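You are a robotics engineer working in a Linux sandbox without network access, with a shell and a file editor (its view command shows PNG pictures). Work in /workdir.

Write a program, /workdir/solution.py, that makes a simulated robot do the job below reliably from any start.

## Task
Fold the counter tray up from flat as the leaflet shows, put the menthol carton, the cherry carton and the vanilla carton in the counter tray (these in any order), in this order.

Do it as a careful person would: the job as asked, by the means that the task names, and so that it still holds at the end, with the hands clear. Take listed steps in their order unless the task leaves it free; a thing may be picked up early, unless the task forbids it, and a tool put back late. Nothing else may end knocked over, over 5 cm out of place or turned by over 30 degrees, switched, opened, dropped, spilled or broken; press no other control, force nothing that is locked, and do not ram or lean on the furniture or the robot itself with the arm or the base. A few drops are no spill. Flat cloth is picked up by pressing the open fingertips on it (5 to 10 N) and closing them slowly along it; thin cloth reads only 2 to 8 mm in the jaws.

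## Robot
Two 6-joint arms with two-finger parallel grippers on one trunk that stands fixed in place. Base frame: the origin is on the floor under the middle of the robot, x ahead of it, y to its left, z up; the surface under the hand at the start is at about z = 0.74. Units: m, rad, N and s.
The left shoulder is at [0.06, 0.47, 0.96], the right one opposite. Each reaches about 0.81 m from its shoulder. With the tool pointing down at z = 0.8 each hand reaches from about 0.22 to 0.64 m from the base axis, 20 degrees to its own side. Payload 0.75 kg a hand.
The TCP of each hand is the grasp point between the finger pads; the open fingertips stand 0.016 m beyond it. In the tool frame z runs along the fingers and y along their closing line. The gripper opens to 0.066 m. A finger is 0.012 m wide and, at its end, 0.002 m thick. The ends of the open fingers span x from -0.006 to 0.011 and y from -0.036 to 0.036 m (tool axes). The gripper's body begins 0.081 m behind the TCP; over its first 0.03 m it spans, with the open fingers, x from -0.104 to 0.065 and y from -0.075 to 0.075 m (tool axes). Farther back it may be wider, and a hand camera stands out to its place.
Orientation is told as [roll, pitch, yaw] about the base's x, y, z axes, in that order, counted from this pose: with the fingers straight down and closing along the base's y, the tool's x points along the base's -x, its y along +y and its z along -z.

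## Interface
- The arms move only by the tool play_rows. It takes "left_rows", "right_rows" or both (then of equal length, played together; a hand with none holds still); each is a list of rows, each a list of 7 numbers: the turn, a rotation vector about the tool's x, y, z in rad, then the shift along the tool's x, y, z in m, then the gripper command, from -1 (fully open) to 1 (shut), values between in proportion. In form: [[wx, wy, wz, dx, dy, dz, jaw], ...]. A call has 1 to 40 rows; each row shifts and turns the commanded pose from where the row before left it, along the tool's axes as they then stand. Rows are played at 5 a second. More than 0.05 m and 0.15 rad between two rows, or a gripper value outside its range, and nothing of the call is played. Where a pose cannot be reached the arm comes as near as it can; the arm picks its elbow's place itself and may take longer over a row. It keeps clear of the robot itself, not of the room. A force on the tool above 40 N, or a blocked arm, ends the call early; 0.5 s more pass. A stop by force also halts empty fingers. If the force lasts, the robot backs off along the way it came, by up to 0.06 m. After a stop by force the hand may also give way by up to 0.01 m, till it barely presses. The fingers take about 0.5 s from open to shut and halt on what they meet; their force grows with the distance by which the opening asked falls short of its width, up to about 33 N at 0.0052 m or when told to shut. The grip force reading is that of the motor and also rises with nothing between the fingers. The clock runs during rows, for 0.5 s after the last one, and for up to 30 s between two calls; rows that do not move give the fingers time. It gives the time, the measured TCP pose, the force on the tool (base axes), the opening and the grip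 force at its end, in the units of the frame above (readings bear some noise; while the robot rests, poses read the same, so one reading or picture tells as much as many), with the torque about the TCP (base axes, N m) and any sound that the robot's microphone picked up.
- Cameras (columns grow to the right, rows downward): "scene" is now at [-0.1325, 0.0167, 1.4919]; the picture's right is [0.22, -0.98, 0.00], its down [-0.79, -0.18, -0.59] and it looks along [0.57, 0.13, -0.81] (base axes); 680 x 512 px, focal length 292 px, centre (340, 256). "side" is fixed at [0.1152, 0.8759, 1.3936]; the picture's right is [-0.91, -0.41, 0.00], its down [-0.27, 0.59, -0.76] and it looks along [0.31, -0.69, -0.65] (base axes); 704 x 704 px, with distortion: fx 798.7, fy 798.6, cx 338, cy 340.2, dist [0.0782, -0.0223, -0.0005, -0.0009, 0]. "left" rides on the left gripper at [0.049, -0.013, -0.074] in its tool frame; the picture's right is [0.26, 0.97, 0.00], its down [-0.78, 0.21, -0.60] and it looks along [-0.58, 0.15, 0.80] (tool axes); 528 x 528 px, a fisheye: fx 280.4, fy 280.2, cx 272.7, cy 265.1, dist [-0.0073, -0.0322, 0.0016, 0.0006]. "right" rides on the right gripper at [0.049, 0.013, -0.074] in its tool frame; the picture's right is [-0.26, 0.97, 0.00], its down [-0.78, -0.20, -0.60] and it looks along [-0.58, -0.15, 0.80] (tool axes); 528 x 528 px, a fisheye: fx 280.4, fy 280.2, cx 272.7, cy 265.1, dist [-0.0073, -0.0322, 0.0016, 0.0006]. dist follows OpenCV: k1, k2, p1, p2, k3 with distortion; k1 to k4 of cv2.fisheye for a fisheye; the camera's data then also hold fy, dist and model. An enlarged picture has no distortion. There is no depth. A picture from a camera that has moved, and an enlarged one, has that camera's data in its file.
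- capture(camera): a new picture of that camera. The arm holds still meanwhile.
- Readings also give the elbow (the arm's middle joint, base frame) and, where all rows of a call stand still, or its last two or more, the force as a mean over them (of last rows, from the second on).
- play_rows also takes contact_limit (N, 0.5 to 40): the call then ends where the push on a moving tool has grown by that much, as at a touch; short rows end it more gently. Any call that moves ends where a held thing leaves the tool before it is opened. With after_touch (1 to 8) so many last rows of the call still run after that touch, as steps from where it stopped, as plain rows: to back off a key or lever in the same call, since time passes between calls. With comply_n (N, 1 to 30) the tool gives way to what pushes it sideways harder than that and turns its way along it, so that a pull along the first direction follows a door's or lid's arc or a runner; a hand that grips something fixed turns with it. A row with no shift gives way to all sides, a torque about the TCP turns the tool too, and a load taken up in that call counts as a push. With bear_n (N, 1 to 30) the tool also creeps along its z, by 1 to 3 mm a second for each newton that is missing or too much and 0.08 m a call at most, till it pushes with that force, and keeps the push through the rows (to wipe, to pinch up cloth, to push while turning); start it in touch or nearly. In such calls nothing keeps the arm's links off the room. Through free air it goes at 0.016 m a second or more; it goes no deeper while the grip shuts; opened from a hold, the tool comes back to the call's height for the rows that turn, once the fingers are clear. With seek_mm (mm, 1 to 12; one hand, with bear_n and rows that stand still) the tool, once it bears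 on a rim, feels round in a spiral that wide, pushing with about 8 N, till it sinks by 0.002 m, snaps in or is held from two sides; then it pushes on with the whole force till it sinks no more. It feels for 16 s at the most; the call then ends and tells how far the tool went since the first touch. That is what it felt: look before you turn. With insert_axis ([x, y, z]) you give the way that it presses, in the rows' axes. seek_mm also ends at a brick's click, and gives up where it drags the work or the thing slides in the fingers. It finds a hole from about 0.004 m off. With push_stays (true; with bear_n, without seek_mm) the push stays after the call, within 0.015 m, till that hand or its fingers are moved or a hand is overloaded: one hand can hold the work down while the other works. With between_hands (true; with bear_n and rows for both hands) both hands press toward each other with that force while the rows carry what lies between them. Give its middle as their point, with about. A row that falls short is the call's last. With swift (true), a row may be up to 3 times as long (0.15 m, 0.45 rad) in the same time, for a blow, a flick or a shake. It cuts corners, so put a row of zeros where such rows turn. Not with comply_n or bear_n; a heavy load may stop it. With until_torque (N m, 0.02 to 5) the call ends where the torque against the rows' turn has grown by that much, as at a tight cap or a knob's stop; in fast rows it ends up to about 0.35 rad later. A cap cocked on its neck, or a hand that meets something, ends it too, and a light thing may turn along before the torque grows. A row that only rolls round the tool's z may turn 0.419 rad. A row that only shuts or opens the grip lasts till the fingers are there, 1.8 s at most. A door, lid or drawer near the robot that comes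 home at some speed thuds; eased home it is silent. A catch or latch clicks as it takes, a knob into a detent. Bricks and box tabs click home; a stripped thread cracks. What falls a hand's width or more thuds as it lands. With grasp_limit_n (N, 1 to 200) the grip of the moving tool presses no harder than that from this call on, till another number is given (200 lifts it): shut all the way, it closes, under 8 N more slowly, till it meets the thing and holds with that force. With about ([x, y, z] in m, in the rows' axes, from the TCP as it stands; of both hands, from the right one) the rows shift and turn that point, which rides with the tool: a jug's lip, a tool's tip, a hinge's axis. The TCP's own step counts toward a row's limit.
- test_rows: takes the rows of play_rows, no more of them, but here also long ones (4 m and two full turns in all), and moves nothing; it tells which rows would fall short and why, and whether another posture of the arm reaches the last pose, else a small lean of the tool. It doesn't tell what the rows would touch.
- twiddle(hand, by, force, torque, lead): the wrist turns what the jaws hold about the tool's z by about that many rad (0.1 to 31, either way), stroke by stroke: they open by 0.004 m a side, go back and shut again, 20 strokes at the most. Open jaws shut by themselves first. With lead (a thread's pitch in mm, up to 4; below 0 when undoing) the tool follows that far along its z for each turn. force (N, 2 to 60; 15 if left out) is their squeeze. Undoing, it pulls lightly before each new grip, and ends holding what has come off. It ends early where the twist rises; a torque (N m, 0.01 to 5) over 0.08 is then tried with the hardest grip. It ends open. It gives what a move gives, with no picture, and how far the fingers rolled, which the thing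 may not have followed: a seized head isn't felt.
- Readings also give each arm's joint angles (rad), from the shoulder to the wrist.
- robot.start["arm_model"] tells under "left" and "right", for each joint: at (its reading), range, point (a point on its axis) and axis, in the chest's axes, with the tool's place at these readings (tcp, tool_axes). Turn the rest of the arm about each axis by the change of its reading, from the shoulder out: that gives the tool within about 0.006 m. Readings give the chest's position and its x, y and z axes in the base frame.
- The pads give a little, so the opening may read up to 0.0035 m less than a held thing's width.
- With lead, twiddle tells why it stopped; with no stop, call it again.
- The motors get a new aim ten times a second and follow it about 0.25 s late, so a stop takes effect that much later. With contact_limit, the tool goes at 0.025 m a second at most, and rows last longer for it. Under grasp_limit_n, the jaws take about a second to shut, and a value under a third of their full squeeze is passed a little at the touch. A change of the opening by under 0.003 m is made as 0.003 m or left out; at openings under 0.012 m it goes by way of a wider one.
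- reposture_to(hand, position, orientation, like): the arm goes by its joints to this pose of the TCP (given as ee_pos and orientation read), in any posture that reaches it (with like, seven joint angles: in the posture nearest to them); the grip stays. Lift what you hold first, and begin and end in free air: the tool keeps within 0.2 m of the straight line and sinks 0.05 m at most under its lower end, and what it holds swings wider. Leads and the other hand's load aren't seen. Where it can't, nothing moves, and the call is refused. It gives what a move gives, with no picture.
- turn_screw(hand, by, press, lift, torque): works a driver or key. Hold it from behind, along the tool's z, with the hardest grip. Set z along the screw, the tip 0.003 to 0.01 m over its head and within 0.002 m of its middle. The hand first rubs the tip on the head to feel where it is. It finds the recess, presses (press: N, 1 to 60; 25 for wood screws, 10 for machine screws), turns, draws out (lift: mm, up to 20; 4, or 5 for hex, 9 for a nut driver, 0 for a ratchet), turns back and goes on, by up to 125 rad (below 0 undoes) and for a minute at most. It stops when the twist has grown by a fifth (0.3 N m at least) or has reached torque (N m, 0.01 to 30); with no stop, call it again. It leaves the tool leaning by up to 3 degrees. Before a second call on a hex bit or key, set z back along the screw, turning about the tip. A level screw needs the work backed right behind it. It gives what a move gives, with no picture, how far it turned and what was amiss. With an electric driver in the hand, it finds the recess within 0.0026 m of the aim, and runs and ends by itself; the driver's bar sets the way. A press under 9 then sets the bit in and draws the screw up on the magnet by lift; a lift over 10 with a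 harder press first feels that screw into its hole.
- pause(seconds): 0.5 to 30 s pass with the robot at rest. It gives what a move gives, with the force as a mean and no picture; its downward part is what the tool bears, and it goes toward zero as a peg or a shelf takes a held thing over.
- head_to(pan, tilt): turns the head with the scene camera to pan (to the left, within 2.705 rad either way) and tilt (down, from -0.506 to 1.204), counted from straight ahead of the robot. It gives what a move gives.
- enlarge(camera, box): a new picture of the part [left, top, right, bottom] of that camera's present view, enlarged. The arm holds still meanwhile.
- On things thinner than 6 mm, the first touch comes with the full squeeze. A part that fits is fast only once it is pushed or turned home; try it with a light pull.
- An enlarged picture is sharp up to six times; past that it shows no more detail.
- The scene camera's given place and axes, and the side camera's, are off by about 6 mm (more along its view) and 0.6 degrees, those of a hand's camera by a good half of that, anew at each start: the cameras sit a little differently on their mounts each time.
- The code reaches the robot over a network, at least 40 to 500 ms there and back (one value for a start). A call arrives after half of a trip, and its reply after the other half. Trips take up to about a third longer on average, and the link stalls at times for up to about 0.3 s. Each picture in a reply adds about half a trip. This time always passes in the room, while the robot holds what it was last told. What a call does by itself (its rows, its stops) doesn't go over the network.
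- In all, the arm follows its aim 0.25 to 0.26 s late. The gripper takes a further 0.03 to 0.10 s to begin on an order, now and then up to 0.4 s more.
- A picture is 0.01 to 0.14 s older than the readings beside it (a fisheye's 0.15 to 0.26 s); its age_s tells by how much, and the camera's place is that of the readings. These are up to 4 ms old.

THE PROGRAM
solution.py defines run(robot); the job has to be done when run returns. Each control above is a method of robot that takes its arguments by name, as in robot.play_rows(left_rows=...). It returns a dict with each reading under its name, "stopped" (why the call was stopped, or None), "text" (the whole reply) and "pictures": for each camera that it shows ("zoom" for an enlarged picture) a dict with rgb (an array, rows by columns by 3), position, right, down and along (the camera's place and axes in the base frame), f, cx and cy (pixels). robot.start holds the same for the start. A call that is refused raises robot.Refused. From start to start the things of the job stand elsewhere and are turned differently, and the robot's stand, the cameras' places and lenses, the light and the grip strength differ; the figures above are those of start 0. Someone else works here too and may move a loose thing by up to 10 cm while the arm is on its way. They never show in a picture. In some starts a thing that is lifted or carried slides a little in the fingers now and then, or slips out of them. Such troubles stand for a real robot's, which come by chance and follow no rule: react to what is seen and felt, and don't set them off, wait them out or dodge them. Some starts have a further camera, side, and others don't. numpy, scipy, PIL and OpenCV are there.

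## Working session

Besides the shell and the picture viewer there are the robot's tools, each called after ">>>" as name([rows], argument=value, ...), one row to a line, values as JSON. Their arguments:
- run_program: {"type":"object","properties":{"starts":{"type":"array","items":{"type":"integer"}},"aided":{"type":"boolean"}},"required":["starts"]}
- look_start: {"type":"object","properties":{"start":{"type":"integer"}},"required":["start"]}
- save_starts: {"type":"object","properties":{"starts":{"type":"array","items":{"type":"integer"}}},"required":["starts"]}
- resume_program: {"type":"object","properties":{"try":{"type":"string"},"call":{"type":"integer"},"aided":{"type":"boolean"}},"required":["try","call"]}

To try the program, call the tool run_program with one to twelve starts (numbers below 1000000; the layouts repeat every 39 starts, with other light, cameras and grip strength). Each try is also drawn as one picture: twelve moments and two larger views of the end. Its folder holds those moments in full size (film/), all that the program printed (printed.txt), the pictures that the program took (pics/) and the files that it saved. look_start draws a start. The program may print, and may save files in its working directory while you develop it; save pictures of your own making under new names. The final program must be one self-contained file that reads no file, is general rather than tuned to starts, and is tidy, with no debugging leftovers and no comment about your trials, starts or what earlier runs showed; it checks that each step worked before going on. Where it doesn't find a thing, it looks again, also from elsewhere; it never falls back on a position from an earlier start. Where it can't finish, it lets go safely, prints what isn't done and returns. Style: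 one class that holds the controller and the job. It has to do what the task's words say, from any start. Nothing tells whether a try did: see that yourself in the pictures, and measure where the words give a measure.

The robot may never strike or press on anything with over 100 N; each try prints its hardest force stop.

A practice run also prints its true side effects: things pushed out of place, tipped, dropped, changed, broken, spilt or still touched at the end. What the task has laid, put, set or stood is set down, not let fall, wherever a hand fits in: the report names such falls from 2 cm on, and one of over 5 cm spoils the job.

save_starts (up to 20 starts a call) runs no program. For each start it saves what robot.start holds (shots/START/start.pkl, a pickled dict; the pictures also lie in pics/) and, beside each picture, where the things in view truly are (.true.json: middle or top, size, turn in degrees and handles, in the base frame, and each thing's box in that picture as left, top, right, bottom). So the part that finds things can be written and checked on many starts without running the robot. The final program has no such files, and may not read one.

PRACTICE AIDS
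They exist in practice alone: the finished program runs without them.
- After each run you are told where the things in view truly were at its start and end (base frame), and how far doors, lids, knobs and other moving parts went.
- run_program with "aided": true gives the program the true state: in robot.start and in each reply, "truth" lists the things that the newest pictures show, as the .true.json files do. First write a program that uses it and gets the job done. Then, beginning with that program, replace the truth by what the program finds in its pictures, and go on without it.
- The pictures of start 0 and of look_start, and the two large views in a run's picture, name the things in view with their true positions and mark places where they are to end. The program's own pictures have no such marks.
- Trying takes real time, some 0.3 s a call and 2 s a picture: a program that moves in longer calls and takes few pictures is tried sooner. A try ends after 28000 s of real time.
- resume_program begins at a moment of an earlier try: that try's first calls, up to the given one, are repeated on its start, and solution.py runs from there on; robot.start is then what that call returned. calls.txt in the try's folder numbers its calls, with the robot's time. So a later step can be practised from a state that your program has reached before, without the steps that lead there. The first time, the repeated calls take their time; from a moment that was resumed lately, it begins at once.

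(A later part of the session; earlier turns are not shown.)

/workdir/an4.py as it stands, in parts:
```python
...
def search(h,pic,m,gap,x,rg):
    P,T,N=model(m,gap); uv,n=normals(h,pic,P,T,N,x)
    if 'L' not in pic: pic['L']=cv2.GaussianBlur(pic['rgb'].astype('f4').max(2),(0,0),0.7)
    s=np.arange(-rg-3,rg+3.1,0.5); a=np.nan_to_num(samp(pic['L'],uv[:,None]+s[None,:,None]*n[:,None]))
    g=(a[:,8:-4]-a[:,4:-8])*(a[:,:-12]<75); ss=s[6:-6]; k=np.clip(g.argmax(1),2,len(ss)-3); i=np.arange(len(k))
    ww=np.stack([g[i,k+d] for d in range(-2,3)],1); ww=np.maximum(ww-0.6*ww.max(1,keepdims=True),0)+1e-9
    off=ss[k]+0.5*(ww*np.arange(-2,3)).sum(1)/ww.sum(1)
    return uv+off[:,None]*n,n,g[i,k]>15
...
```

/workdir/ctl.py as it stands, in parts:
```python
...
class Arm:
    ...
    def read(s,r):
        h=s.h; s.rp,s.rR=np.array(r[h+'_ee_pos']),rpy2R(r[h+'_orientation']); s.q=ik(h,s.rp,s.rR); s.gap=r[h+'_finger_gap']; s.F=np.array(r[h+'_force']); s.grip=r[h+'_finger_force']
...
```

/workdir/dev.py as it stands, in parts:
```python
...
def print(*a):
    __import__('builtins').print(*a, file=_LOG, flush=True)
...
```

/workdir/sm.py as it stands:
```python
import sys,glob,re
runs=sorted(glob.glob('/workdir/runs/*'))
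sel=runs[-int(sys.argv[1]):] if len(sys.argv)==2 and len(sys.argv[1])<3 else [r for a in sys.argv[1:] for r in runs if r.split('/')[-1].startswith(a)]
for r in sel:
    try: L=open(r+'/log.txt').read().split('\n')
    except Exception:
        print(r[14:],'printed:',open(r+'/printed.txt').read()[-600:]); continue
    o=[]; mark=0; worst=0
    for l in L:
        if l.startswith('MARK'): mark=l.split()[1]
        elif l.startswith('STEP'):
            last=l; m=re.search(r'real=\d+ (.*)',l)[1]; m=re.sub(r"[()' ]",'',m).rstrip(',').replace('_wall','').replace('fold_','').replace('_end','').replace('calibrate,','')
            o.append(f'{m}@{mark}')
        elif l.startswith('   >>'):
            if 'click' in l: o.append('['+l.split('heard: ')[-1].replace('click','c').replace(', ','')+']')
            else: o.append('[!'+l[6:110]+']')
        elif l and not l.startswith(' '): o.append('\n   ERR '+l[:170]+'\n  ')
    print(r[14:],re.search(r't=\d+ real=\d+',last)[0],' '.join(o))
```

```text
truly, parts that move: counter tray left back ear turns from 90 (shut) to 0 (open) degrees: 0 at the start, 0 to 0.2 on the way, 0.1 at the end; counter tray back wall turns from 90 (shut) to 0 (open) degrees: 0 at the start, 0 to 45.1 on the way, 20.5 at the end; counter tray left outer wall turns from 90 (shut) to 0 (open) degrees: 0 at the start, -0.1 to 2.1 on the way, 0.1 at the end; counter tray left wall top turns from 90 (shut) to 0 (open) degrees: 0 at the start, 0 to 0.5 on the way, 0.3 at the end; counter tray right inner wall turns from 90 (shut) to 0 (open) degrees: 0 at the start, 0 to 0 on the way, -0 at the end; counter tray left inner wall turns from 90 (shut) to 0 (open) degrees: 0 at the start, 0 to 0 on the way, -0 at the end; counter tray right wall top turns from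 90 (shut) to 0 (open) degrees: 0 at the start, 0 to 0.8 on the way, 0.5 at the end; counter tray left front ear turns from 90 (shut) to 0 (open) degrees: 0 at the start, -0.1 to 0 on the way, -0.1 at the end

start 32: the program ran to its end; ended at 1173 s after 548 calls; force stops 1, the hardest at 40 N; side effects: none; picture: runs/080_start32/film.png
truly, at the start (base frame, m): counter tray middle [0.449, 0.042, 0.741], turned -93.0 degrees; menthol carton middle [0.436, 0.339, 0.762], turned -152.0 degrees; counter tray inside top [0.453, 0.042, 0.743], turned -93.0 degrees; cherry carton middle [0.539, -0.28, 0.762], turned 152.0 degrees; vanilla carton middle [0.345, -0.265, 0.762], turned 62.0 degrees; counter tray left front ear middle [0.368, 0.185, 0.741], turned to 0.0 degrees (shut 90.0, open 0.0); counter tray left outer wall middle [0.455, 0.184, 0.741], turned to 0.0 degrees (shut 90.0, open 0.0); counter tray left wall top middle [0.457, 0.214, 0.741], turned to 0.0 degrees (shut 90.0, open 0.0); counter tray left inner wall middle [0.458, 0.243, 0.741], turned to 0.0 degrees (shut 90.0, open 0.0); counter tray front wall middle [0.361, 0.046, 0.741], turned to 0.0 degrees (shut 90.0, open 0.0); counter tray left back ear middle [0.542, 0.177, 0.741], turned to 0.0 degrees (shut 90.0, open 0.0); counter tray right inner wall middle [0.44, -0.16, 0.741], turned to 0.0 degrees (shut 90.0, open 0.0); counter tray right wall top middle [0.441, -0.13, 0.741], turned to 0.0 degrees (shut 90.0, open 0.0); counter tray right front ear middle [0.356, -0.094, 0.741], turned to 0.0 degrees (shut 90.0, open 0.0); counter tray right outer wall middle [0.443, -0.101, 0.741], turned to 0.0 degrees (shut 90.0, open 0.0); counter tray back wall middle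 [0.537, 0.038, 0.741], turned to 0.0 degrees (shut 90.0, open 0.0)
truly, at the end (base frame, m): counter tray middle [0.395, 0.0, 0.741], turned -90.0 degrees; menthol carton middle [0.398, 0.065, 0.765], turned 180.0 degrees; counter tray inside top [0.399, 0.0, 0.743], turned -90.0 degrees; cherry carton middle [0.399, -0.066, 0.765], turned -1.0 degrees; vanilla carton middle [0.397, -0.001, 0.765], turned 0.0 degrees; counter tray left wall top middle [0.395, 0.113, 0.794], turned to 90.9 degrees (shut 90.0, open 0.0); counter tray right wall top middle [0.396, -0.113, 0.794], turned to 91.5 degrees (shut 90.0, open 0.0); counter tray left outer wall middle [0.395, 0.116, 0.768], turned to 89.5 degrees (shut 90.0, open 0.0); counter tray left front ear middle [0.36, 0.112, 0.767], turned to 89.5 degrees (shut 90.0, open 0.0); counter tray right outer wall middle [0.396, -0.116, 0.768], turned to 89.5 degrees (shut 90.0, open 0.0); counter tray left inner wall middle [0.395, 0.109, 0.768], turned to 88.3 degrees (shut 90.0, open 0.0); counter tray right front ear middle [0.361, -0.113, 0.767], turned to 89.5 degrees (shut 90.0, open 0.0); counter tray left back ear middle [0.429, 0.113, 0.767], turned to 89.5 degrees (shut 90.0, open 0.0); counter tray right inner wall middle [0.396, -0.109, 0.768], turned to 87.7 degrees (shut 90.0, open 0.0); counter tray right back ear middle [0.43, -0.112, 0.767], turned to 89.5 degrees (shut 90.0, open 0.0)
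truly, parts that move: counter tray left front ear turns from 90 (shut) to 0 (open) degrees: 0 at the start, -66.8 to 159.9 on the way, 89.5 at the end; counter tray left outer wall turns from 90 (shut) to 0 (open) degrees: 0 at the start, -2.1 to 90.4 on the way, 89.5 at the end; counter tray left wall top turns from 90 (shut) to 0 (open) degrees: 0 at the start, -0.3 to 99.1 on the way, 90.9 at the end; counter tray left inner wall turns from 90 (shut) to 0 (open) degrees: 0 at the start, -0.2 to 110.5 on the way, 88.3 at the end; counter tray front wall turns from 90 (shut) to 0 (open) degrees: 0 at the start, 0 to 157.6 on the way, 89.4 at the end; counter tray left back ear turns from 90 (shut) to 0 (open) degrees: 0 at the start, -31.7 to 169.5 on the way, 89.5 at the end; counter tray right inner wall turns from 90 (shut) to 0 (open) degrees: 0 at the start, -0.1 to 110 on the way, 87.7 at the end; counter tray right wall top turns from 90 (shut) to 0 (open) degrees: 0 at the start, 0 to 99.4 on the way, 91.5 at the end

start 5: the program ran to its end; ended at 1117 s after 592 calls; force stops 0; side effects: none; picture: runs/080_start5/film.png
truly, at the start (base frame, m): counter tray middle [0.428, 0.083, 0.741], turned 90.0 degrees; menthol carton middle [0.563, 0.406, 0.762], turned 69.0 degrees; counter tray inside top [0.424, 0.083, 0.743], turned 90.0 degrees; cherry carton middle [0.547, -0.184, 0.762], turned -170.0 degrees; vanilla carton middle [0.656, -0.18, 0.762], turned -92.0 degrees; counter tray right back ear middle [0.342, 0.223, 0.741], turned to 0.0 degrees (shut 90.0, open 0.0); counter tray right outer wall middle [0.428, 0.225, 0.741], turned to 0.0 degrees (shut 90.0, open 0.0); counter tray right wall top middle [0.429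, 0.255, 0.741], turned to 0.0 degrees (shut 90.0, open 0.0); counter tray right inner wall middle [0.429, 0.285, 0.741], turned to 0.0 degrees (shut 90.0, open 0.0); counter tray back wall middle [0.339, 0.083, 0.741], turned to 0.0 degrees (shut 90.0, open 0.0); counter tray right front ear middle [0.515, 0.222, 0.741], turned to 0.0 degrees (shut 90.0, open 0.0); counter tray front wall middle [0.516, 0.082, 0.741], turned to 0.0 degrees (shut 90.0, open 0.0); counter tray left back ear middle [0.34, -0.056, 0.741], turned to 0.0 degrees (shut 90.0, open 0.0); counter tray left wall top middle [0.427, -0.089, 0.741], turned to 0.0 degrees (shut 90.0, open 0.0); counter tray left inner wall middle [0.426, -0.119, 0.741], turned to 0.0 degrees (shut 90.0, open 0.0); counter tray left outer wall middle [0.427, -0.06, 0.741], turned to 0.0 degrees (shut 90.0, open 0.0)
truly, at the end (base frame, m): counter tray middle [0.401, -0.001, 0.741], turned 90.0 degrees; menthol carton middle [0.402, 0.064, 0.765], turned 0.0 degrees; counter tray inside top [0.397, -0.001, 0.743], turned 90.0 degrees; cherry carton middle [0.404, -0.065, 0.765], turned -180.0 degrees; vanilla carton middle [0.405, 0.001, 0.765], turned 0.0 degrees; counter tray left wall top middle [0.401, -0.114, 0.795], turned to 89.9 degrees (shut 90.0, open 0.0); counter tray right wall top middle [0.4, 0.112, 0.795], turned to 90.2 degrees (shut 90.0, open 0.0); counter tray left outer wall middle [0.401, -0.117, 0.768], turned to 89.5 degrees (shut 90.0, open 0.0); counter tray right outer wall middle [0.4, 0.115, 0.768], turned to 89.5 degrees (shut 90.0, open 0.0); counter tray left back ear middle [0.366, -0.114, 0.767], turned to 89.5 degrees (shut 90.0, open 0.0); counter tray right back ear middle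 [0.366, 0.111, 0.767], turned to 89.5 degrees (shut 90.0, open 0.0); counter tray left inner wall middle [0.401, -0.11, 0.768], turned to 89.3 degrees (shut 90.0, open 0.0); counter tray right inner wall middle [0.4, 0.108, 0.768], turned to 89.1 degrees (shut 90.0, open 0.0); counter tray left front ear middle [0.436, -0.114, 0.767], turned to 89.5 degrees (shut 90.0, open 0.0); counter tray right front ear middle [0.435, 0.112, 0.767], turned to 89.5 degrees (shut 90.0, open 0.0)
truly, parts that move: counter tray right back ear turns from 90 (shut) to 0 (open) degrees: 0 at the start, -61.5 to 161 on the way, 89.5 at the end; counter tray right outer wall turns from 90 (shut) to 0 (open) degrees: 0 at the start, -3.5 to 90.4 on the way, 89.5 at the end; counter tray right wall top turns from 90 (shut) to 0 (open) degrees: 0 at the start, -0.8 to 99 on the way, 90.2 at the end; counter tray right inner wall turns from 90 (shut) to 0 (open) degrees: 0 at the start, -0.5 to 110.6 on the way, 89.1 at the end; counter tray back wall turns from 90 (shut) to 0 (open) degrees: 0 at the start, -0.1 to 156 on the way, 89.3 at the end; counter tray right front ear turns from 90 (shut) to 0 (open) degrees: 0 at the start, -38 to 166.6 on the way, 89.5 at the end; counter tray front wall turns from 90 (shut) to 0 (open) degrees: 0 at the start, 0 to 149.5 on the way, 89.3 at the end; counter tray left back ear turns from 90 (shut) to 0 (open) degrees: 0 at the start, -61.5 to 159.3 on the way, 89.5 at the end

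start 17: the program ran to its end; ended at 1325 s after 631 calls; force stops 0; side effects: none; picture: runs/080_start17/film.png
truly, at the start (base frame, m): counter tray middle [0.48, 0.045, 0.741], turned -104.0 degrees; menthol carton middle [0.657, 0.367, 0.762], turned 169.0 degrees; counter tray inside top [0.484, 0.044, 0.743], turned -104.0 degrees; cherry carton middle [0.647, -0.263, 0.762], turned 108.0 degrees; vanilla carton middle [0.414, -0.341, 0.762], turned 123.0 degrees; counter tray right inner wall middle [0.431, -0.15, 0.741], turned to 0.0 degrees (shut 90.0, open 0.0); counter tray right wall top middle [0.438, -0.122, 0.741], turned to 0.0 degrees (shut 90.0, open 0.0); counter tray right outer wall middle [0.445, -0.093, 0.741], turned to 0.0 degrees (shut 90.0, open 0.0); counter tray right front ear middle [0.362, -0.069, 0.741], turned to 0.0 degrees (shut 90.0, open 0.0); counter tray right back ear middle [0.53, -0.111, 0.741], turned to 0.0 degrees (shut 90.0, open 0.0); counter tray front wall middle [0.395, 0.067, 0.741], turned to 0.0 degrees (shut 90.0, open 0.0); counter tray left front ear middle [0.43, 0.202, 0.741], turned to 0.0 degrees (shut 90.0, open 0.0); counter tray left outer wall middle [0.515, 0.183, 0.741], turned to 0.0 degrees (shut 90.0, open 0.0); counter tray left wall top middle [0.522, 0.212, 0.741], turned to 0.0 degrees (shut 90.0, open 0.0); counter tray back wall middle [0.566, 0.024, 0.741], turned to 0.0 degrees (shut 90.0, open 0.0); counter tray left inner wall middle [0.529, 0.241, 0.741], turned to 0.0 degrees (shut 90.0, open 0.0)
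truly, at the end (base frame, m): counter tray middle [0.405, 0.009, 0.741], turned -90.0 degrees; menthol carton middle [0.405, 0.071, 0.765], turned 0.0 degrees; counter tray inside top [0.409, 0.008, 0.743], turned -90.0 degrees; cherry carton middle [0.406, -0.058, 0.765], turned -1.0 degrees; vanilla carton middle [0.405, 0.005, 0.765], turned 179.0 degrees; counter tray left wall top middle [0.406, 0.121, 0.794], turned to 90.9 degrees (shut 90.0, open 0.0); counter tray left outer wall middle [0.406, 0.125, 0.768], turned to 89.5 degrees (shut 90.0, open 0.0); counter tray left front ear middle [0.371, 0.121, 0.767], turned to 89.5 degrees (shut 90.0, open 0.0); counter tray right wall top middle [0.404, -0.104, 0.795], turned to 89.7 degrees (shut 90.0, open 0.0); counter tray left inner wall middle [0.406, 0.117, 0.768], turned to 88.3 degrees (shut 90.0, open 0.0); counter tray left back ear middle [0.44, 0.121, 0.767], turned to 89.5 degrees (shut 90.0, open 0.0); counter tray right outer wall middle [0.404, -0.108, 0.768], turned to 89.5 degrees (shut 90.0, open 0.0); counter tray right front ear middle [0.369, -0.104, 0.767], turned to 89.5 degrees (shut 90.0, open 0.0); counter tray right inner wall middle [0.404, -0.1, 0.768], turned to 89.5 degrees (shut 90.0, open 0.0); counter tray right back ear middle [0.439, -0.104, 0.767], turned to 89.5 degrees (shut 90.0, open 0.0)
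truly, parts that move: counter tray right inner wall turns from 90 (shut) to 0 (open) degrees: 0 at the start, 0 to 110.5 on the way, 89.5 at the end; counter tray right wall top turns from 90 (shut) to 0 (open) degrees: 0 at the start, -0.4 to 99.4 on the way, 89.7 at the end; counter tray right outer wall turns from 90 (shut) to 0 (open) degrees: 0 at the start, -3.4 to 90.4 on the way, 89.5 at the end; counter tray right front ear turns from 90 (shut) to 0 (open) degrees: 0 at the start, -56.7 to 158.6 on the way, 89.5 at the end; counter tray right back ear turns from 90 (shut) to 0 (open) degrees: 0 at the start, -30.4 to 169.3 on the way, 89.5 at the end; counter tray front wall turns from 90 (shut) to 0 (open) degrees: 0 at the start, -0.3 to 154.5 on the way, 89.4 at the end; counter tray left front ear turns from 90 (shut) to 0 (open) degrees: 0 at the start, -56.7 to 161.8 on the way, 89.5 at the end; counter tray left outer wall turns from 90 (shut) to 0 (open) degrees: 0 at the start, -2.6 to 90.4 on the way, 89.5 at the end

start 19: the program ran to its end; ended at 1247 s after 554 calls; force stops 7, the hardest at 40 N; side effects: none; picture: runs/080_start19/film.png
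truly, at the start (base frame, m): counter tray middle [0.452, -0.035, 0.741], turned 62.0 degrees; menthol carton middle [0.651, 0.206, 0.762], turned 151.0 degrees; counter tray inside top [0.448, -0.033, 0.743], turned 62.0 degrees; cherry carton middle [0.616, -0.38, 0.762], turned 114.0 degrees; vanilla carton middle [0.37, -0.341, 0.762], turned 62.0 degrees; counter tray back wall middle [0.374, 0.006, 0.741], turned to 0.0 degrees (shut 90.0, open 0.0); counter tray right back ear middle [0.44, 0.129, 0.741], turned to 0.0 degrees (shut 90.0, open 0.0); counter tray left inner wall middle [0.358, -0.214, 0.741], turned to 0.0 degrees (shut 90.0, open 0.0); counter tray right outer wall middle [0.518, 0.091, 0.741], turned to 0.0 degrees (shut 90.0, open 0.0); counter tray left wall top middle [0.371, -0.188, 0.741], turned to 0.0 degrees (shut 90.0, open 0.0); counter tray left back ear middle [0.31, -0.118, 0.741], turned to 0.0 degrees (shut 90.0, open 0.0); counter tray left front ear middle [0.464, -0.199, 0.741], turned to 0.0 degrees (shut 90.0, open 0.0); counter tray right wall top middle [0.532, 0.117, 0.741], turned to 0.0 degrees (shut 90.0, open 0.0); counter tray left outer wall middle [0.385, -0.161, 0.741], turned to 0.0 degrees (shut 90.0, open 0.0); counter tray right inner wall middle [0.546, 0.143, 0.741], turned to 0.0 degrees (shut 90.0, open 0.0); counter tray front wall middle [0.53, -0.076, 0.741], turned to 0.0 degrees (shut 90.0, open 0.0)
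truly, at the end (base frame, m): counter tray middle [0.393, -0.011, 0.741], turned 86.0 degrees; menthol carton middle [0.651, 0.206, 0.762], turned 151.0 degrees; counter tray inside top [0.389, -0.011, 0.743], turned 86.0 degrees; cherry carton middle [0.616, -0.38, 0.762], turned 114.0 degrees; vanilla carton middle [0.37, -0.341, 0.762], turned 62.0 degrees; counter tray left inner wall middle [0.378, -0.212, 0.742], turned to -0.0 degrees (shut 90.0, open 0.0); counter tray left wall top middle [0.38, -0.183, 0.742], turned to 0.2 degrees (shut 90.0, open 0.0); counter tray right wall top middle [0.404, 0.136, 0.785], turned to 73.2 degrees (shut 90.0, open 0.0); counter tray right inner wall middle [0.402, 0.12, 0.81], turned to 0.0 degrees (shut 90.0, open 0.0); counter tray left outer wall middle [0.382, -0.153, 0.742], turned to 0.4 degrees (shut 90.0, open 0.0); counter tray left back ear middle [0.349, -0.123, 0.768], turned to 85.0 degrees (shut 90.0, open 0.0); counter tray left front ear middle [0.42, -0.127, 0.768], turned to 87.0 degrees (shut 90.0, open 0.0); counter tray right outer wall middle [0.402, 0.122, 0.762], turned to 50.2 degrees (shut 90.0, open 0.0); counter tray right back ear middle [0.366, 0.106, 0.768], turned to 84.9 degrees (shut 90.0, open 0.0); counter tray right front ear middle [0.437, 0.1, 0.768], turned to 86.5 degrees (shut 90.0, open 0.0)
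truly, parts that move: counter tray back wall turns from 90 (shut) to 0 (open) degrees: 0 at the start, 0 to 153.7 on the way, 87.6 at the end; counter tray right back ear turns from 90 (shut) to 0 (open) degrees: 0 at the start, -54.1 to 161 on the way, 84.9 at the end; counter tray left inner wall turns from 90 (shut) to 0 (open) degrees: 0 at the start, 0 to 0 on the way, -0 at the end; counter tray right outer wall turns from 90 (shut) to 0 (open) degrees: 0 at the start, -0.8 to 90.4 on the way, 50.2 at the end; counter tray left wall top turns from 90 (shut) to 0 (open) degrees: 0 at the start, 0 to 0.4 on the way, 0.2 at the end; counter tray left back ear turns from 90 (shut) to 0 (open) degrees: 0 at the start, -54.1 to 163.3 on the way, 85 at the end; counter tray left front ear turns from 90 (shut) to 0 (open) degrees: 0 at the start, -43.2 to 168.3 on the way, 87 at the end; counter tray right wall top turns from 90 (shut) to 0 (open) degrees: 0 at the start, -0.3 to 122.7 on the way, 73.2 at the end

start 31: the program ran to its end; ended at 1087 s after 566 calls; force stops 0; side effects: none; picture: runs/080_start31/film.png
truly, at the start (base frame, m): counter tray middle [0.362, -0.005, 0.741], turned 145.0 degrees; menthol carton middle [0.447, 0.291, 0.762], turned 140.0 degrees; counter tray inside top [0.36, -0.008, 0.743], turned 145.0 degrees; cherry carton middle [0.509, -0.393, 0.762], turned 64.0 degrees; vanilla carton middle [0.323, -0.29, 0.762], turned -29.0 degrees; counter tray front wall middle [0.413, 0.067, 0.741], turned to 0.0 degrees (shut 90.0, open 0.0); counter tray left back ear middle [0.427, -0.156, 0.741], turned to 0.0 degrees (shut 90.0, open 0.0); counter tray right front ear middle [0.297, 0.146, 0.741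], turned to 0.0 degrees (shut 90.0, open 0.0); counter tray right outer wall middle [0.245, 0.076, 0.741], turned to 0.0 degrees (shut 90.0, open 0.0); counter tray right wall top middle [0.221, 0.094, 0.741], turned to 0.0 degrees (shut 90.0, open 0.0); counter tray back wall middle [0.312, -0.077, 0.741], turned to 0.0 degrees (shut 90.0, open 0.0); counter tray right inner wall middle [0.197, 0.11, 0.741], turned to 0.0 degrees (shut 90.0, open 0.0); counter tray right back ear middle [0.198, 0.004, 0.741], turned to 0.0 degrees (shut 90.0, open 0.0); counter tray left outer wall middle [0.479, -0.087, 0.741], turned to 0.0 degrees (shut 90.0, open 0.0); counter tray left wall top middle [0.504, -0.104, 0.741], turned to 0.0 degrees (shut 90.0, open 0.0); counter tray left inner wall middle [0.528, -0.12, 0.741], turned to 0.0 degrees (shut 90.0, open 0.0)
truly, at the end (base frame, m): counter tray middle [0.385, -0.008, 0.741], turned 90.0 degrees; menthol carton middle [0.386, 0.056, 0.765], turned -1.0 degrees; counter tray inside top [0.381, -0.008, 0.743], turned 90.0 degrees; cherry carton middle [0.388, -0.074, 0.765], turned 1.0 degrees; vanilla carton middle [0.387, -0.01, 0.765], turned -180.0 degrees; counter tray left wall top middle [0.386, -0.12, 0.794], turned to 90.9 degrees (shut 90.0, open 0.0); counter tray left outer wall middle [0.386, -0.124, 0.768], turned to 89.5 degrees (shut 90.0, open 0.0); counter tray left back ear middle [0.351, -0.12, 0.767], turned to 89.5 degrees (shut 90.0, open 0.0); counter tray right wall top middle [0.385, 0.105, 0.794], turned to 91.7 degrees (shut 90.0, open 0.0); counter tray left inner wall middle [0.386, -0.116, 0.768], turned to 88.3 degrees (shut 90.0, open 0.0); counter tray left front ear middle [0.42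, -0.12, 0.767], turned to 89.5 degrees (shut 90.0, open 0.0); counter tray right outer wall middle [0.385, 0.108, 0.768], turned to 89.5 degrees (shut 90.0, open 0.0); counter tray right back ear middle [0.35, 0.105, 0.767], turned to 89.5 degrees (shut 90.0, open 0.0); counter tray right inner wall middle [0.385, 0.101, 0.768], turned to 87.5 degrees (shut 90.0, open 0.0); counter tray right front ear middle [0.42, 0.105, 0.767], turned to 89.5 degrees (shut 90.0, open 0.0)
truly, parts that move: counter tray front wall turns from 90 (shut) to 0 (open) degrees: 0 at the start, 0 to 149.5 on the way, 89.3 at the end; counter tray left back ear turns from 90 (shut) to 0 (open) degrees: 0 at the start, -60.3 to 163.7 on the way, 89.5 at the end; counter tray right front ear turns from 90 (shut) to 0 (open) degrees: 0 at the start, -38.3 to 169.1 on the way, 89.5 at the end; counter tray right outer wall turns from 90 (shut) to 0 (open) degrees: 0 at the start, -4 to 90.4 on the way, 89.5 at the end; counter tray right wall top turns from 90 (shut) to 0 (open) degrees: 0 at the start, -0.6 to 99.3 on the way, 91.7 at the end; counter tray back wall turns from 90 (shut) to 0 (open) degrees: 0 at the start, 0 to 155.6 on the way, 89.3 at the end; counter tray right inner wall turns from 90 (shut) to 0 (open) degrees: 0 at the start, 0 to 109.3 on the way, 87.5 at the end; counter tray right back ear turns from 90 (shut) to 0 (open) degrees: 0 at the start, -60.3 to 162.2 on the way, 89.5 at the end

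start 11: the program ran to its end; ended at 1235 s after 555 calls; force stops 0; side effects: none; picture: runs/080_start11/film.png
truly, at the start (base frame, m): counter tray middle [0.532, 0.048, 0.741], turned 86.0 degrees; menthol carton middle [0.61, 0.351, 0.762], turned -54.0 degrees; counter tray inside top [0.528, 0.049, 0.743], turned 86.0 degrees; cherry carton middle [0.426, -0.292, 0.762], turned -79.0 degrees; vanilla carton middle [0.327, -0.181, 0.762], turned 29.0 degrees; counter tray right back ear middle [0.456, 0.194, 0.741], turned to 0.0 degrees (shut 90.0, open 0.0); counter tray back wall middle [0.444, 0.055, 0.741], turned to 0.0 degrees (shut 90.0, open 0.0); counter tray right outer wall middle [0.543, 0.19, 0.741], turned to 0.0 degrees (shut 90.0, open 0.0); counter tray right wall top middle [0.545, 0.22, 0.741], turned to 0.0 degrees (shut 90.0, open 0.0); counter tray right inner wall middle [0.547, 0.249, 0.741], turned to 0.0 degrees (shut 90.0, open 0.0); counter tray left back ear middle [0.436, -0.085, 0.741], turned to 0.0 degrees (shut 90.0, open 0.0); counter tray right front ear middle [0.629, 0.181, 0.741], turned to 0.0 degrees (shut 90.0, open 0.0); counter tray front wall middle [0.62, 0.042, 0.741], turned to 0.0 degrees (shut 90.0, open 0.0); counter tray left outer wall middle [0.522, -0.094, 0.741], turned to 0.0 degrees (shut 90.0, open 0.0); counter tray left wall top middle [0.52, -0.124, 0.741], turned to 0.0 degrees (shut 90.0, open 0.0); counter tray left inner wall middle [0.518, -0.153, 0.741], turned to 0.0 degrees (shut 90.0, open 0.0)
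truly, at the end (base frame, m): counter tray middle [0.376, -0.009, 0.741], turned 89.0 degrees; menthol carton middle [0.61, 0.351, 0.762], turned -54.0 degrees; counter tray inside top [0.372, -0.009, 0.743], turned 89.0 degrees; cherry carton middle [0.4, -0.331, 0.762], turned 179.0 degrees; vanilla carton middle [0.318, -0.42, 0.762], turned -1.0 degrees; counter tray left wall top middle [0.375, -0.122, 0.795], turned to 90.4 degrees (shut 90.0, open 0.0); counter tray left outer wall middle [0.375, -0.125, 0.768], turned to 89.5 degrees (shut 90.0, open 0.0); counter tray right wall top middle [0.378, 0.104, 0.795], turned to 90.4 degrees (shut 90.0, open 0.0); counter tray left back ear middle [0.34, -0.121, 0.767], turned to 89.5 degrees (shut 90.0, open 0.0); counter tray left inner wall middle [0.375, -0.118, 0.768], turned to 88.8 degrees (shut 90.0, open 0.0); counter tray left front ear middle [0.409, -0.122, 0.767], turned to 89.5 degrees (shut 90.0, open 0.0); counter tray right outer wall middle [0.378, 0.107, 0.768], turned to 89.5 degrees (shut 90.0, open 0.0); counter tray right back ear middle [0.343, 0.104, 0.767], turned to 89.5 degrees (shut 90.0, open 0.0); counter tray right inner wall middle [0.378, 0.1, 0.768], turned to 88.8 degrees (shut 90.0, open 0.0); counter tray right front ear middle [0.412, 0.103, 0.767], turned to 89.5 degrees (shut 90.0, open 0.0)
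truly, parts that move: counter tray right back ear turns from 90 (shut) to 0 (open) degrees: 0 at the start, -56.7 to 158.5 on the way, 89.5 at the end; counter tray back wall turns from 90 (shut) to 0 (open) degrees: 0 at the start, -0.1 to 154.4 on the way, 89.3 at the end; counter tray right outer wall turns from 90 (shut) to 0 (open) degrees: 0 at the start, 0 to 90.4 on the way, 89.5 at the end; counter tray right wall top turns from 90 (shut) to 0 (open) degrees: 0 at the start, 0 to 99.3 on the way, 90.4 at the end; counter tray right inner wall turns from 90 (shut) to 0 (open) degrees: 0 at the start, 0 to 110.4 on the way, 88.8 at the end; counter tray left back ear turns from 90 (shut) to 0 (open) degrees: 0 at the start, -56.7 to 160.2 on the way, 89.5 at the end; counter tray right front ear turns from 90 (shut) to 0 (open) degrees: 0 at the start, -28.8 to 171 on the way, 89.5 at the end; counter tray front wall turns from 90 (shut) to 0 (open) degrees: 0 at the start, 0 to 147.3 on the way, 89.3 at the end

start 25: the program ran to its end; ended at 1309 s after 576 calls; force stops 2, the hardest at 40 N; side effects: none; picture: runs/080_start25/film.png
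truly, at the start (base frame, m): counter tray middle [0.514, 0.049, 0.741], turned -108.0 degrees; menthol carton middle [0.414, 0.286, 0.762], turned 51.0 degrees; counter tray inside top [0.518, 0.048, 0.743], turned -108.0 degrees; cherry carton middle [0.321, -0.09, 0.762], turned 172.0 degrees; vanilla carton middle [0.542, -0.339, 0.762], turned 43.0 degrees; counter tray left front ear middle [0.474, 0.208, 0.741], turned to 0.0 degrees (shut 90.0, open 0.0); counter tray front wall middle [0.43, 0.076, 0.741], turned to 0.0 degrees (shut 90.0, open 0.0); counter tray right inner wall middle [0.452, -0.143, 0.741], turned to 0.0 degrees (shut 90.0, open 0.0); counter tray right wall top middle [0.461, -0.115, 0.741], turned to 0.0 degrees (shut 90.0, open 0.0); counter tray right front ear middle [0.389, -0.058, 0.741], turned to 0.0 degrees (shut 90.0, open 0.0); counter tray right outer wall middle [0.47, -0.087, 0.741], turned to 0.0 degrees (shut 90.0, open 0.0); counter tray left outer wall middle [0.557, 0.184, 0.741], turned to 0.0 degrees (shut 90.0, open 0.0); counter tray left wall top middle [0.566, 0.213, 0.741], turned to 0.0 degrees (shut 90.0, open 0.0); counter tray left inner wall middle [0.575, 0.241, 0.741], turned to 0.0 degrees (shut 90.0, open 0.0); counter tray right back ear middle [0.554, -0.111, 0.741], turned to 0.0 degrees (shut 90.0, open 0.0); counter tray left back ear middle [0.639, 0.155, 0.741], turned to 0.0 degrees (shut 90.0, open 0.0)
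truly, at the end (base frame, m): counter tray middle [0.385, 0.0, 0.741], turned -91.0 degrees; menthol carton middle [0.389, 0.067, 0.765], turned -1.0 degrees; counter tray inside top [0.389, 0.0, 0.743], turned -91.0 degrees; cherry carton middle [0.383, -0.063, 0.765], turned -2.0 degrees; vanilla carton middle [0.39, -0.002, 0.765], turned -1.0 degrees; counter tray left wall top middle [0.387, 0.113, 0.794], turned to 91.4 degrees (shut 90.0, open 0.0); counter tray right wall top middle [0.383, -0.113, 0.794], turned to 91.9 degrees (shut 90.0, open 0.0); counter tray left outer wall middle [0.388, 0.116, 0.768], turned to 89.5 degrees (shut 90.0, open 0.0); counter tray right outer wall middle [0.383, -0.116, 0.768], turned to 89.5 degrees (shut 90.0, open 0.0); counter tray left front ear middle [0.353, 0.113, 0.767], turned to 89.5 degrees (shut 90.0, open 0.0); counter tray right front ear middle [0.348, -0.112, 0.767], turned to 89.5 degrees (shut 90.0, open 0.0); counter tray left inner wall middle [0.387, 0.109, 0.768], turned to 87.9 degrees (shut 90.0, open 0.0); counter tray right inner wall middle [0.383, -0.109, 0.768], turned to 87.4 degrees (shut 90.0, open 0.0); counter tray right back ear middle [0.417, -0.113, 0.767], turned to 89.5 degrees (shut 90.0, open 0.0); counter tray left back ear middle [0.422, 0.112, 0.767], turned to 89.5 degrees (shut 90.0, open 0.0)
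truly, parts that move: counter tray left front ear turns from 90 (shut) to 0 (open) degrees: 0 at the start, -65.2 to 164 on the way, 89.5 at the end; counter tray front wall turns from 90 (shut) to 0 (open) degrees: 0 at the start, -0.1 to 157 on the way, 89.4 at the end; counter tray right inner wall turns from 90 (shut) to 0 (open) degrees: 0 at the start, -0.1 to 109.9 on the way, 87.4 at the end; counter tray right wall top turns from 90 (shut) to 0 (open) degrees: 0 at the start, 0 to 99.4 on the way, 91.9 at the end; counter tray right front ear turns from 90 (shut) to 0 (open) degrees: 0 at the start, -65.2 to 162.8 on the way, 89.5 at the end; counter tray right outer wall turns from 90 (shut) to 0 (open) degrees: 0 at the start, -3.1 to 90.4 on the way, 89.5 at the end; counter tray left outer wall turns from 90 (shut) to 0 (open) degrees: 0 at the start, -0.5 to 90.3 on the way, 89.5 at the end; counter tray left wall top turns from 90 (shut) to 0 (open) degrees: 0 at the start, -0.6 to 99.2 on the way, 91.4 at the end

start 13: the program ran to its end; ended at 1517 s after 657 calls; force stops 0; side effects: none; picture: runs/080_start13/film.png
truly, at the start (base frame, m): counter tray middle [0.386, 0.096, 0.741], turned -97.0 degrees; menthol carton middle [0.632, 0.387, 0.762], turned 39.0 degrees; counter tray inside top [0.39, 0.095, 0.743], turned -97.0 degrees; cherry carton middle [0.66, -0.123, 0.762], turned 148.0 degrees; vanilla carton middle [0.45, -0.188, 0.762], turned -56.0 degrees; counter tray right wall top middle [0.363, -0.075, 0.741], turned to 0.0 degrees (shut 90.0, open 0.0); counter tray right inner wall middle [0.359, -0.104, 0.741], turned to 0.0 degrees (shut 90.0, open 0.0); counter tray right outer wall middle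 [0.367, -0.046, 0.741], turned to 0.0 degrees (shut 90.0, open 0.0); counter tray right front ear middle [0.281, -0.031, 0.741], turned to 0.0 degrees (shut 90.0, open 0.0); counter tray right back ear middle [0.454, -0.054, 0.741], turned to 0.0 degrees (shut 90.0, open 0.0); counter tray left front ear middle [0.318, 0.245, 0.741], turned to 0.0 degrees (shut 90.0, open 0.0); counter tray front wall middle [0.298, 0.107, 0.741], turned to 0.0 degrees (shut 90.0, open 0.0); counter tray left outer wall middle [0.404, 0.237, 0.741], turned to 0.0 degrees (shut 90.0, open 0.0); counter tray left wall top middle [0.408, 0.267, 0.741], turned to 0.0 degrees (shut 90.0, open 0.0); counter tray left inner wall middle [0.412, 0.296, 0.741], turned to 0.0 degrees (shut 90.0, open 0.0); counter tray back wall middle [0.473, 0.084, 0.741], turned to 0.0 degrees (shut 90.0, open 0.0)
truly, at the end (base frame, m): counter tray middle [0.382, 0.003, 0.741], turned -93.0 degrees; menthol carton middle [0.385, 0.067, 0.765], turned 178.0 degrees; counter tray inside top [0.386, 0.003, 0.743], turned -93.0 degrees; cherry carton middle [0.66, -0.123, 0.762], turned 148.0 degrees; vanilla carton middle [0.523, -0.279, 0.762], turned 179.0 degrees; counter tray left wall top middle [0.387, 0.116, 0.794], turned to 91.9 degrees (shut 90.0, open 0.0); counter tray left outer wall middle [0.387, 0.119, 0.768], turned to 89.5 degrees (shut 90.0, open 0.0); counter tray left front ear middle [0.352, 0.117, 0.767], turned to 89.5 degrees (shut 90.0, open 0.0); counter tray left inner wall middle [0.387, 0.112, 0.768], turned to 87.3 degrees (shut 90.0, open 0.0); counter tray right wall top middle [0.376, -0.109, 0.795], turned to 90.4 degrees (shut 90.0, open 0.0); counter tray left back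 ear middle [0.422, 0.114, 0.767], turned to 89.5 degrees (shut 90.0, open 0.0); counter tray right outer wall middle [0.376, -0.113, 0.768], turned to 89.5 degrees (shut 90.0, open 0.0); counter tray right front ear middle [0.342, -0.108, 0.767], turned to 89.5 degrees (shut 90.0, open 0.0); counter tray right back ear middle [0.411, -0.111, 0.767], turned to 89.5 degrees (shut 90.0, open 0.0); counter tray right inner wall middle [0.376, -0.105, 0.768], turned to 88.8 degrees (shut 90.0, open 0.0)
truly, parts that move: counter tray right wall top turns from 90 (shut) to 0 (open) degrees: 0 at the start, 0 to 99.5 on the way, 90.4 at the end; counter tray right inner wall turns from 90 (shut) to 0 (open) degrees: 0 at the start, -0.1 to 109.9 on the way, 88.8 at the end; counter tray right outer wall turns from 90 (shut) to 0 (open) degrees: 0 at the start, -2 to 90.4 on the way, 89.5 at the end; counter tray right front ear turns from 90 (shut) to 0 (open) degrees: 0 at the start, -58.9 to 162.6 on the way, 89.5 at the end; counter tray right back ear turns from 90 (shut) to 0 (open) degrees: 0 at the start, -31.4 to 166.3 on the way, 89.5 at the end; counter tray left front ear turns from 90 (shut) to 0 (open) degrees: 0 at the start, -58.9 to 160.7 on the way, 89.5 at the end; counter tray front wall turns from 90 (shut) to 0 (open) degrees: 0 at the start, -0.1 to 155.3 on the way, 89.5 at the end; counter tray left outer wall turns from 90 (shut) to 0 (open) degrees: 0 at the start, -0.1 to 90.4 on the way, 89.5 at the end

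start 26: the program ran to its end; ended at 647 s after 297 calls; force stops 0; side effects: none; picture: runs/080_start26/film.png
truly, at the start (base frame, m): counter tray middle [0.307, 0.025, 0.741], turned 91.0 degrees; menthol carton middle [0.42, 0.388, 0.762], turned 135.0 degrees; counter tray inside top [0.303, 0.025, 0.743], turned 91.0 degrees; cherry carton middle [0.474, -0.293, 0.762], turned 78.0 degrees; vanilla carton middle [0.354, -0.288, 0.762], turned -134.0 degrees; counter tray left inner wall middle [0.309, -0.177, 0.741], turned to 0.0 degrees (shut 90.0, open 0.0); counter tray left wall top middle [0.308, -0.147, 0.741], turned to 0.0 degrees (shut 90.0, open 0.0); counter tray left outer wall middle [0.308, -0.117, 0.741], turned to 0.0 degrees (shut 90.0, open 0.0); counter tray left front ear middle [0.395, -0.114, 0.741], turned to 0.0 degrees (shut 90.0, open 0.0); counter tray left back ear middle [0.221, -0.115, 0.741], turned to 0.0 degrees (shut 90.0, open 0.0); counter tray right outer wall middle [0.306, 0.168, 0.741], turned to 0.0 degrees (shut 90.0, open 0.0); counter tray right front ear middle [0.392, 0.165, 0.741], turned to 0.0 degrees (shut 90.0, open 0.0); counter tray right wall top middle [0.305, 0.197, 0.741], turned to 0.0 degrees (shut 90.0, open 0.0); counter tray front wall middle [0.395, 0.026, 0.741], turned to 0.0 degrees (shut 90.0, open 0.0); counter tray right inner wall middle [0.305, 0.227, 0.741], turned to 0.0 degrees (shut 90.0, open 0.0); counter tray right back ear middle [0.219, 0.164, 0.741], turned to 0.0 degrees (shut 90.0, open 0.0)
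truly, at the end (base frame, m): counter tray middle [0.369, 0.039, 0.742], turned 80.0 degrees; menthol carton middle [0.42, 0.388, 0.762], turned 135.0 degrees; counter tray inside top [0.365, 0.04, 0.743], turned 80.0 degrees; cherry carton middle [0.474, -0.293, 0.762], turned 78.0 degrees; vanilla carton middle [0.354, -0.288, 0.762], turned -134.0 degrees; counter tray right inner wall middle [0.404, 0.238, 0.742], turned to -0.0 degrees (shut 90.0, open 0.0); counter tray right wall top middle [0.399, 0.209, 0.742], turned to 0.4 degrees (shut 90.0, open 0.0); counter tray right back ear middle [0.308, 0.192, 0.742], turned to 0.1 degrees (shut 90.0, open 0.0); counter tray right outer wall middle [0.394, 0.179, 0.742], turned to -0.1 degrees (shut 90.0, open 0.0); counter tray left inner wall middle [0.333, -0.159, 0.742], turned to -0.1 degrees (shut 90.0, open 0.0); counter tray right front ear middle [0.479, 0.161, 0.745], turned to 0.1 degrees (shut 90.0, open 0.0); counter tray left wall top middle [0.338, -0.13, 0.742], turned to 0.4 degrees (shut 90.0, open 0.0); counter tray left front ear middle [0.429, -0.114, 0.745], turned to 0.1 degrees (shut 90.0, open 0.0); counter tray left outer wall middle [0.343, -0.101, 0.742], turned to -0.2 degrees (shut 90.0, open 0.0)
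truly, parts that move: counter tray left inner wall turns from 90 (shut) to 0 (open) degrees: 0 at the start, -0.1 to 0 on the way, -0.1 at the end; counter tray left wall top turns from 90 (shut) to 0 (open) degrees: 0 at the start, 0 to 0.7 on the way, 0.4 at the end; counter tray left outer wall turns from 90 (shut) to 0 (open) degrees: 0 at the start, -0.2 to 2.1 on the way, -0.2 at the end; counter tray left front ear turns from 90 (shut) to 0 (open) degrees: 0 at the start, 0 to 0.1 on the way, 0.1 at the end; counter tray left back ear turns from 90 (shut) to 0 (open) degrees: 0 at the start, -0.1 to 0.1 on the way, -0 at the end; counter tray right outer wall turns from 90 (shut) to 0 (open) degrees: 0 at the start, -0.1 to 2.2 on the way, -0.1 at the end; counter tray right front ear turns from 90 (shut) to 0 (open) degrees: 0 at the start, 0 to 0.2 on the way, 0.1 at the end; counter tray right wall top turns from 90 (shut) to 0 (open) degrees: 0 at the start, 0 to 0.6 on the way, 0.4 at the end
```

```bash
cd /workdir
sed -i "s|else: o.append('\[!'+l\[6:110\]+'\]')|else: o.append('[!'+l[6:36]+']')|; s|l\[:170\]|l[:60]|" sm.py
cat > sm2.py <<'EOF'
import sys,glob,re,itertools
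runs=[r for a in sys.argv[1:] for r in sorted(glob.glob(f'/workdir/runs/{a}*'))]
for r in runs:
    try: L=open(r+'/log.txt').read().split('\n')
    except Exception:
        print(r[14:],'printed:',open(r+'/printed.txt').read()[-600:]); continue
    o=[]; mark=0; seen={}
    for l in L:
        if l.startswith('MARK'): mark=l.split()[1]
        elif l.startswith('STEP'):
            last=l; m=re.search(r'real=\d+ (.*)',l)[1]; m=re.sub(r"[()' ]",'',m).rstrip(',').replace('_wall','').replace('fold_','').replace('_end','').replace('calibrate,','')
            seen[m]=seen.get(m,0)+1; cur=m
            if seen[m]>(2 if m.startswith(('crease','move_tray')) else 1): o.append(f'{m}@{mark}')
        elif l.startswith('   >>'):
            if 'click' not in l: o.append(f'[!{cur}@{mark} '+l[6:34].replace('stopped in ','')+']')
        elif l and not l.startswith(' ') and 'was stopped' not in l: o.append(f'<{mark} '+l[:70]+'>')
    o=[k if n==1 else f'{k}x{n}' for k,n in ((k,len(list(g))) for k,g in itertools.groupby(o))]
    print(r[14:],re.search(r't=\d+',last)[0],cur,' '.join(o))
EOF
python3 sm2.py 080 | cut -c1-900
```

```text
080_start0 t=1194 None <24 put_aside: the menthol carton is not held well> put_aside,menthol@39 move_tray@101 crease,-1@247 crease,1@305
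080_start1 t=1542 None [!scoop,-1@142 row 7 (right hand] crease,-1@204 crease,-1@226 crease,-1@249 crease,-1@272 move_tray@294 scoop,-1@306 scoop,-1@322 crease,-1@338 crease,1@402 move_tray@465
080_start11 t=1234 put_in,menthol move_tray@160 crease,1@268 <486 put_in: the menthol carton is not where it was> put_in,menthol@494 <494 put_in: the menthol carton is not where it was> put_in,menthol@502 <502 put_in: the menthol carton is not where it was> put_in,menthol@510 <510 put_in: the menthol carton is not where it was> put_in,menthol@518 <518 put_in: the menthol carton is not where it was> put_in,menthol@526 <526 put_in: the menthol carton is not where it was> put_in,menthol@534 <534 put_in: the menthol carton is not where it was> put_in,menthol@542 <542 put_in: the menthol carton is not where it was> put_in,menthol@550 <550 Not done: putting in the menthol carton, putting in the cherry carton,>
080_start13 t=1516 put_in,cherry <25 put_aside: the vanilla carton is not held well> put_aside,vanilla@38 <54 move_tray: the fingers found nothing to press on> <68 move_tray: the fingers found nothing to press on> move_tray@82 crease,1@267 crease,1@285 put_in,cherry@539 put_in,cherry@557 put_in,cherry@575 put_in,cherry@593 put_in,cherry@611 put_in,cherry@629 put_in,cherry@647 <647 put_in: the cherry carton cannot be moved> put_in,cherry@652 <652 Not done: putting in the cherry carton, putting in the vanilla carton>
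080_start14 t=799 crease,-1 scoop,-1@161 scoop,-1@178 crease,-1@238 crease,-1@260 crease,-1@282 crease,-1@305 crease,-1@327 crease,-1@349 crease,-1@371 <371 Not done: folding the tray, putting in the menthol carton, putting in >
080_start17 t=1324 None crease,-1@183 crease,1@241 crease,1@259 move_tray@322 <488 put_in: the menthol carton is not held well> put_in,menthol@501 put_in,cherry@538 put_in,cherry@556 put_in,cherry@574 put_in,cherry@590
080_start19 t=1246 roll,1 move_tray@53 crease,-1@201 crease,1@261 roll,1@416 [!roll,1@416 row 18 (left hand] roll,1@433 [!roll,1@433 row 19 (left hand] roll,1@451 [!roll,1@451 row 19 (left hand] move_tray@468 roll,1@480 [!roll,1@480 row 18 (left hand] roll,1@497 [!roll,1@497 row 18 (left hand] roll,1@515 [!roll,1@515 row 18 (left hand] roll,1@532 [!roll,1@532 row 18 (left hand] roll,1@549 <549 Not done: folding the tray, putting in the menthol carton, putting in >
080_start25 t=1307 None crease,1@258 [!roll,1@394 row 18 (right han] roll,1@412 [!roll,1@412 row 11 (right han] roll,1@430 <527 put_in: the cherry carton is not where it was> put_in,cherry@535
080_start26 t=645 move_tray <25 move_tray: the fingers found nothing to press on> move_tray@52 [!raise_near@120 right hand out of reach, app] raise_near@136 [!raise_near@136 right hand out of reach, app] move_tray@151 <151 move_tray: the fingers found nothing to press on> move_tray@165 raise_near@178 [!raise_near@178 right hand out of reach, app] move_tray@193 raise_near@206 [!raise_near@206 right hand out of reach, app] raise_near@220 [!raise_near@220 right hand out of reach, app] move_tray@235 raise_near@248 [!raise_near@248 right hand out of reach, app] move_tray@262 raise_near@276 [!raise_near@276 right hand out of reach, app] move_tray@292 <292 Not done: folding the tray, putting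 in the menthol carton, putting in >
080_start31 t=1086 None <41 move_tray: the fingers found nothing to press on> <55 move_tray: the fingers found nothing to press on> move_tray@69 move_tray@83 crease,-1@230 crease,1@289
080_start32 t=1172 None [!scoop,-1@130 row 9 (right hand] scoop,-1@148 crease,-1@205 <511 put_in: the vanilla carton is not held well> put_in,vanilla@525
080_start5 t=1117 None <25 put_aside: the cherry carton is not where it was> put_aside,cherry@33 crack@119 crease,-1@228 crease,1@288 move_tray@395 put_in,vanilla@569
```

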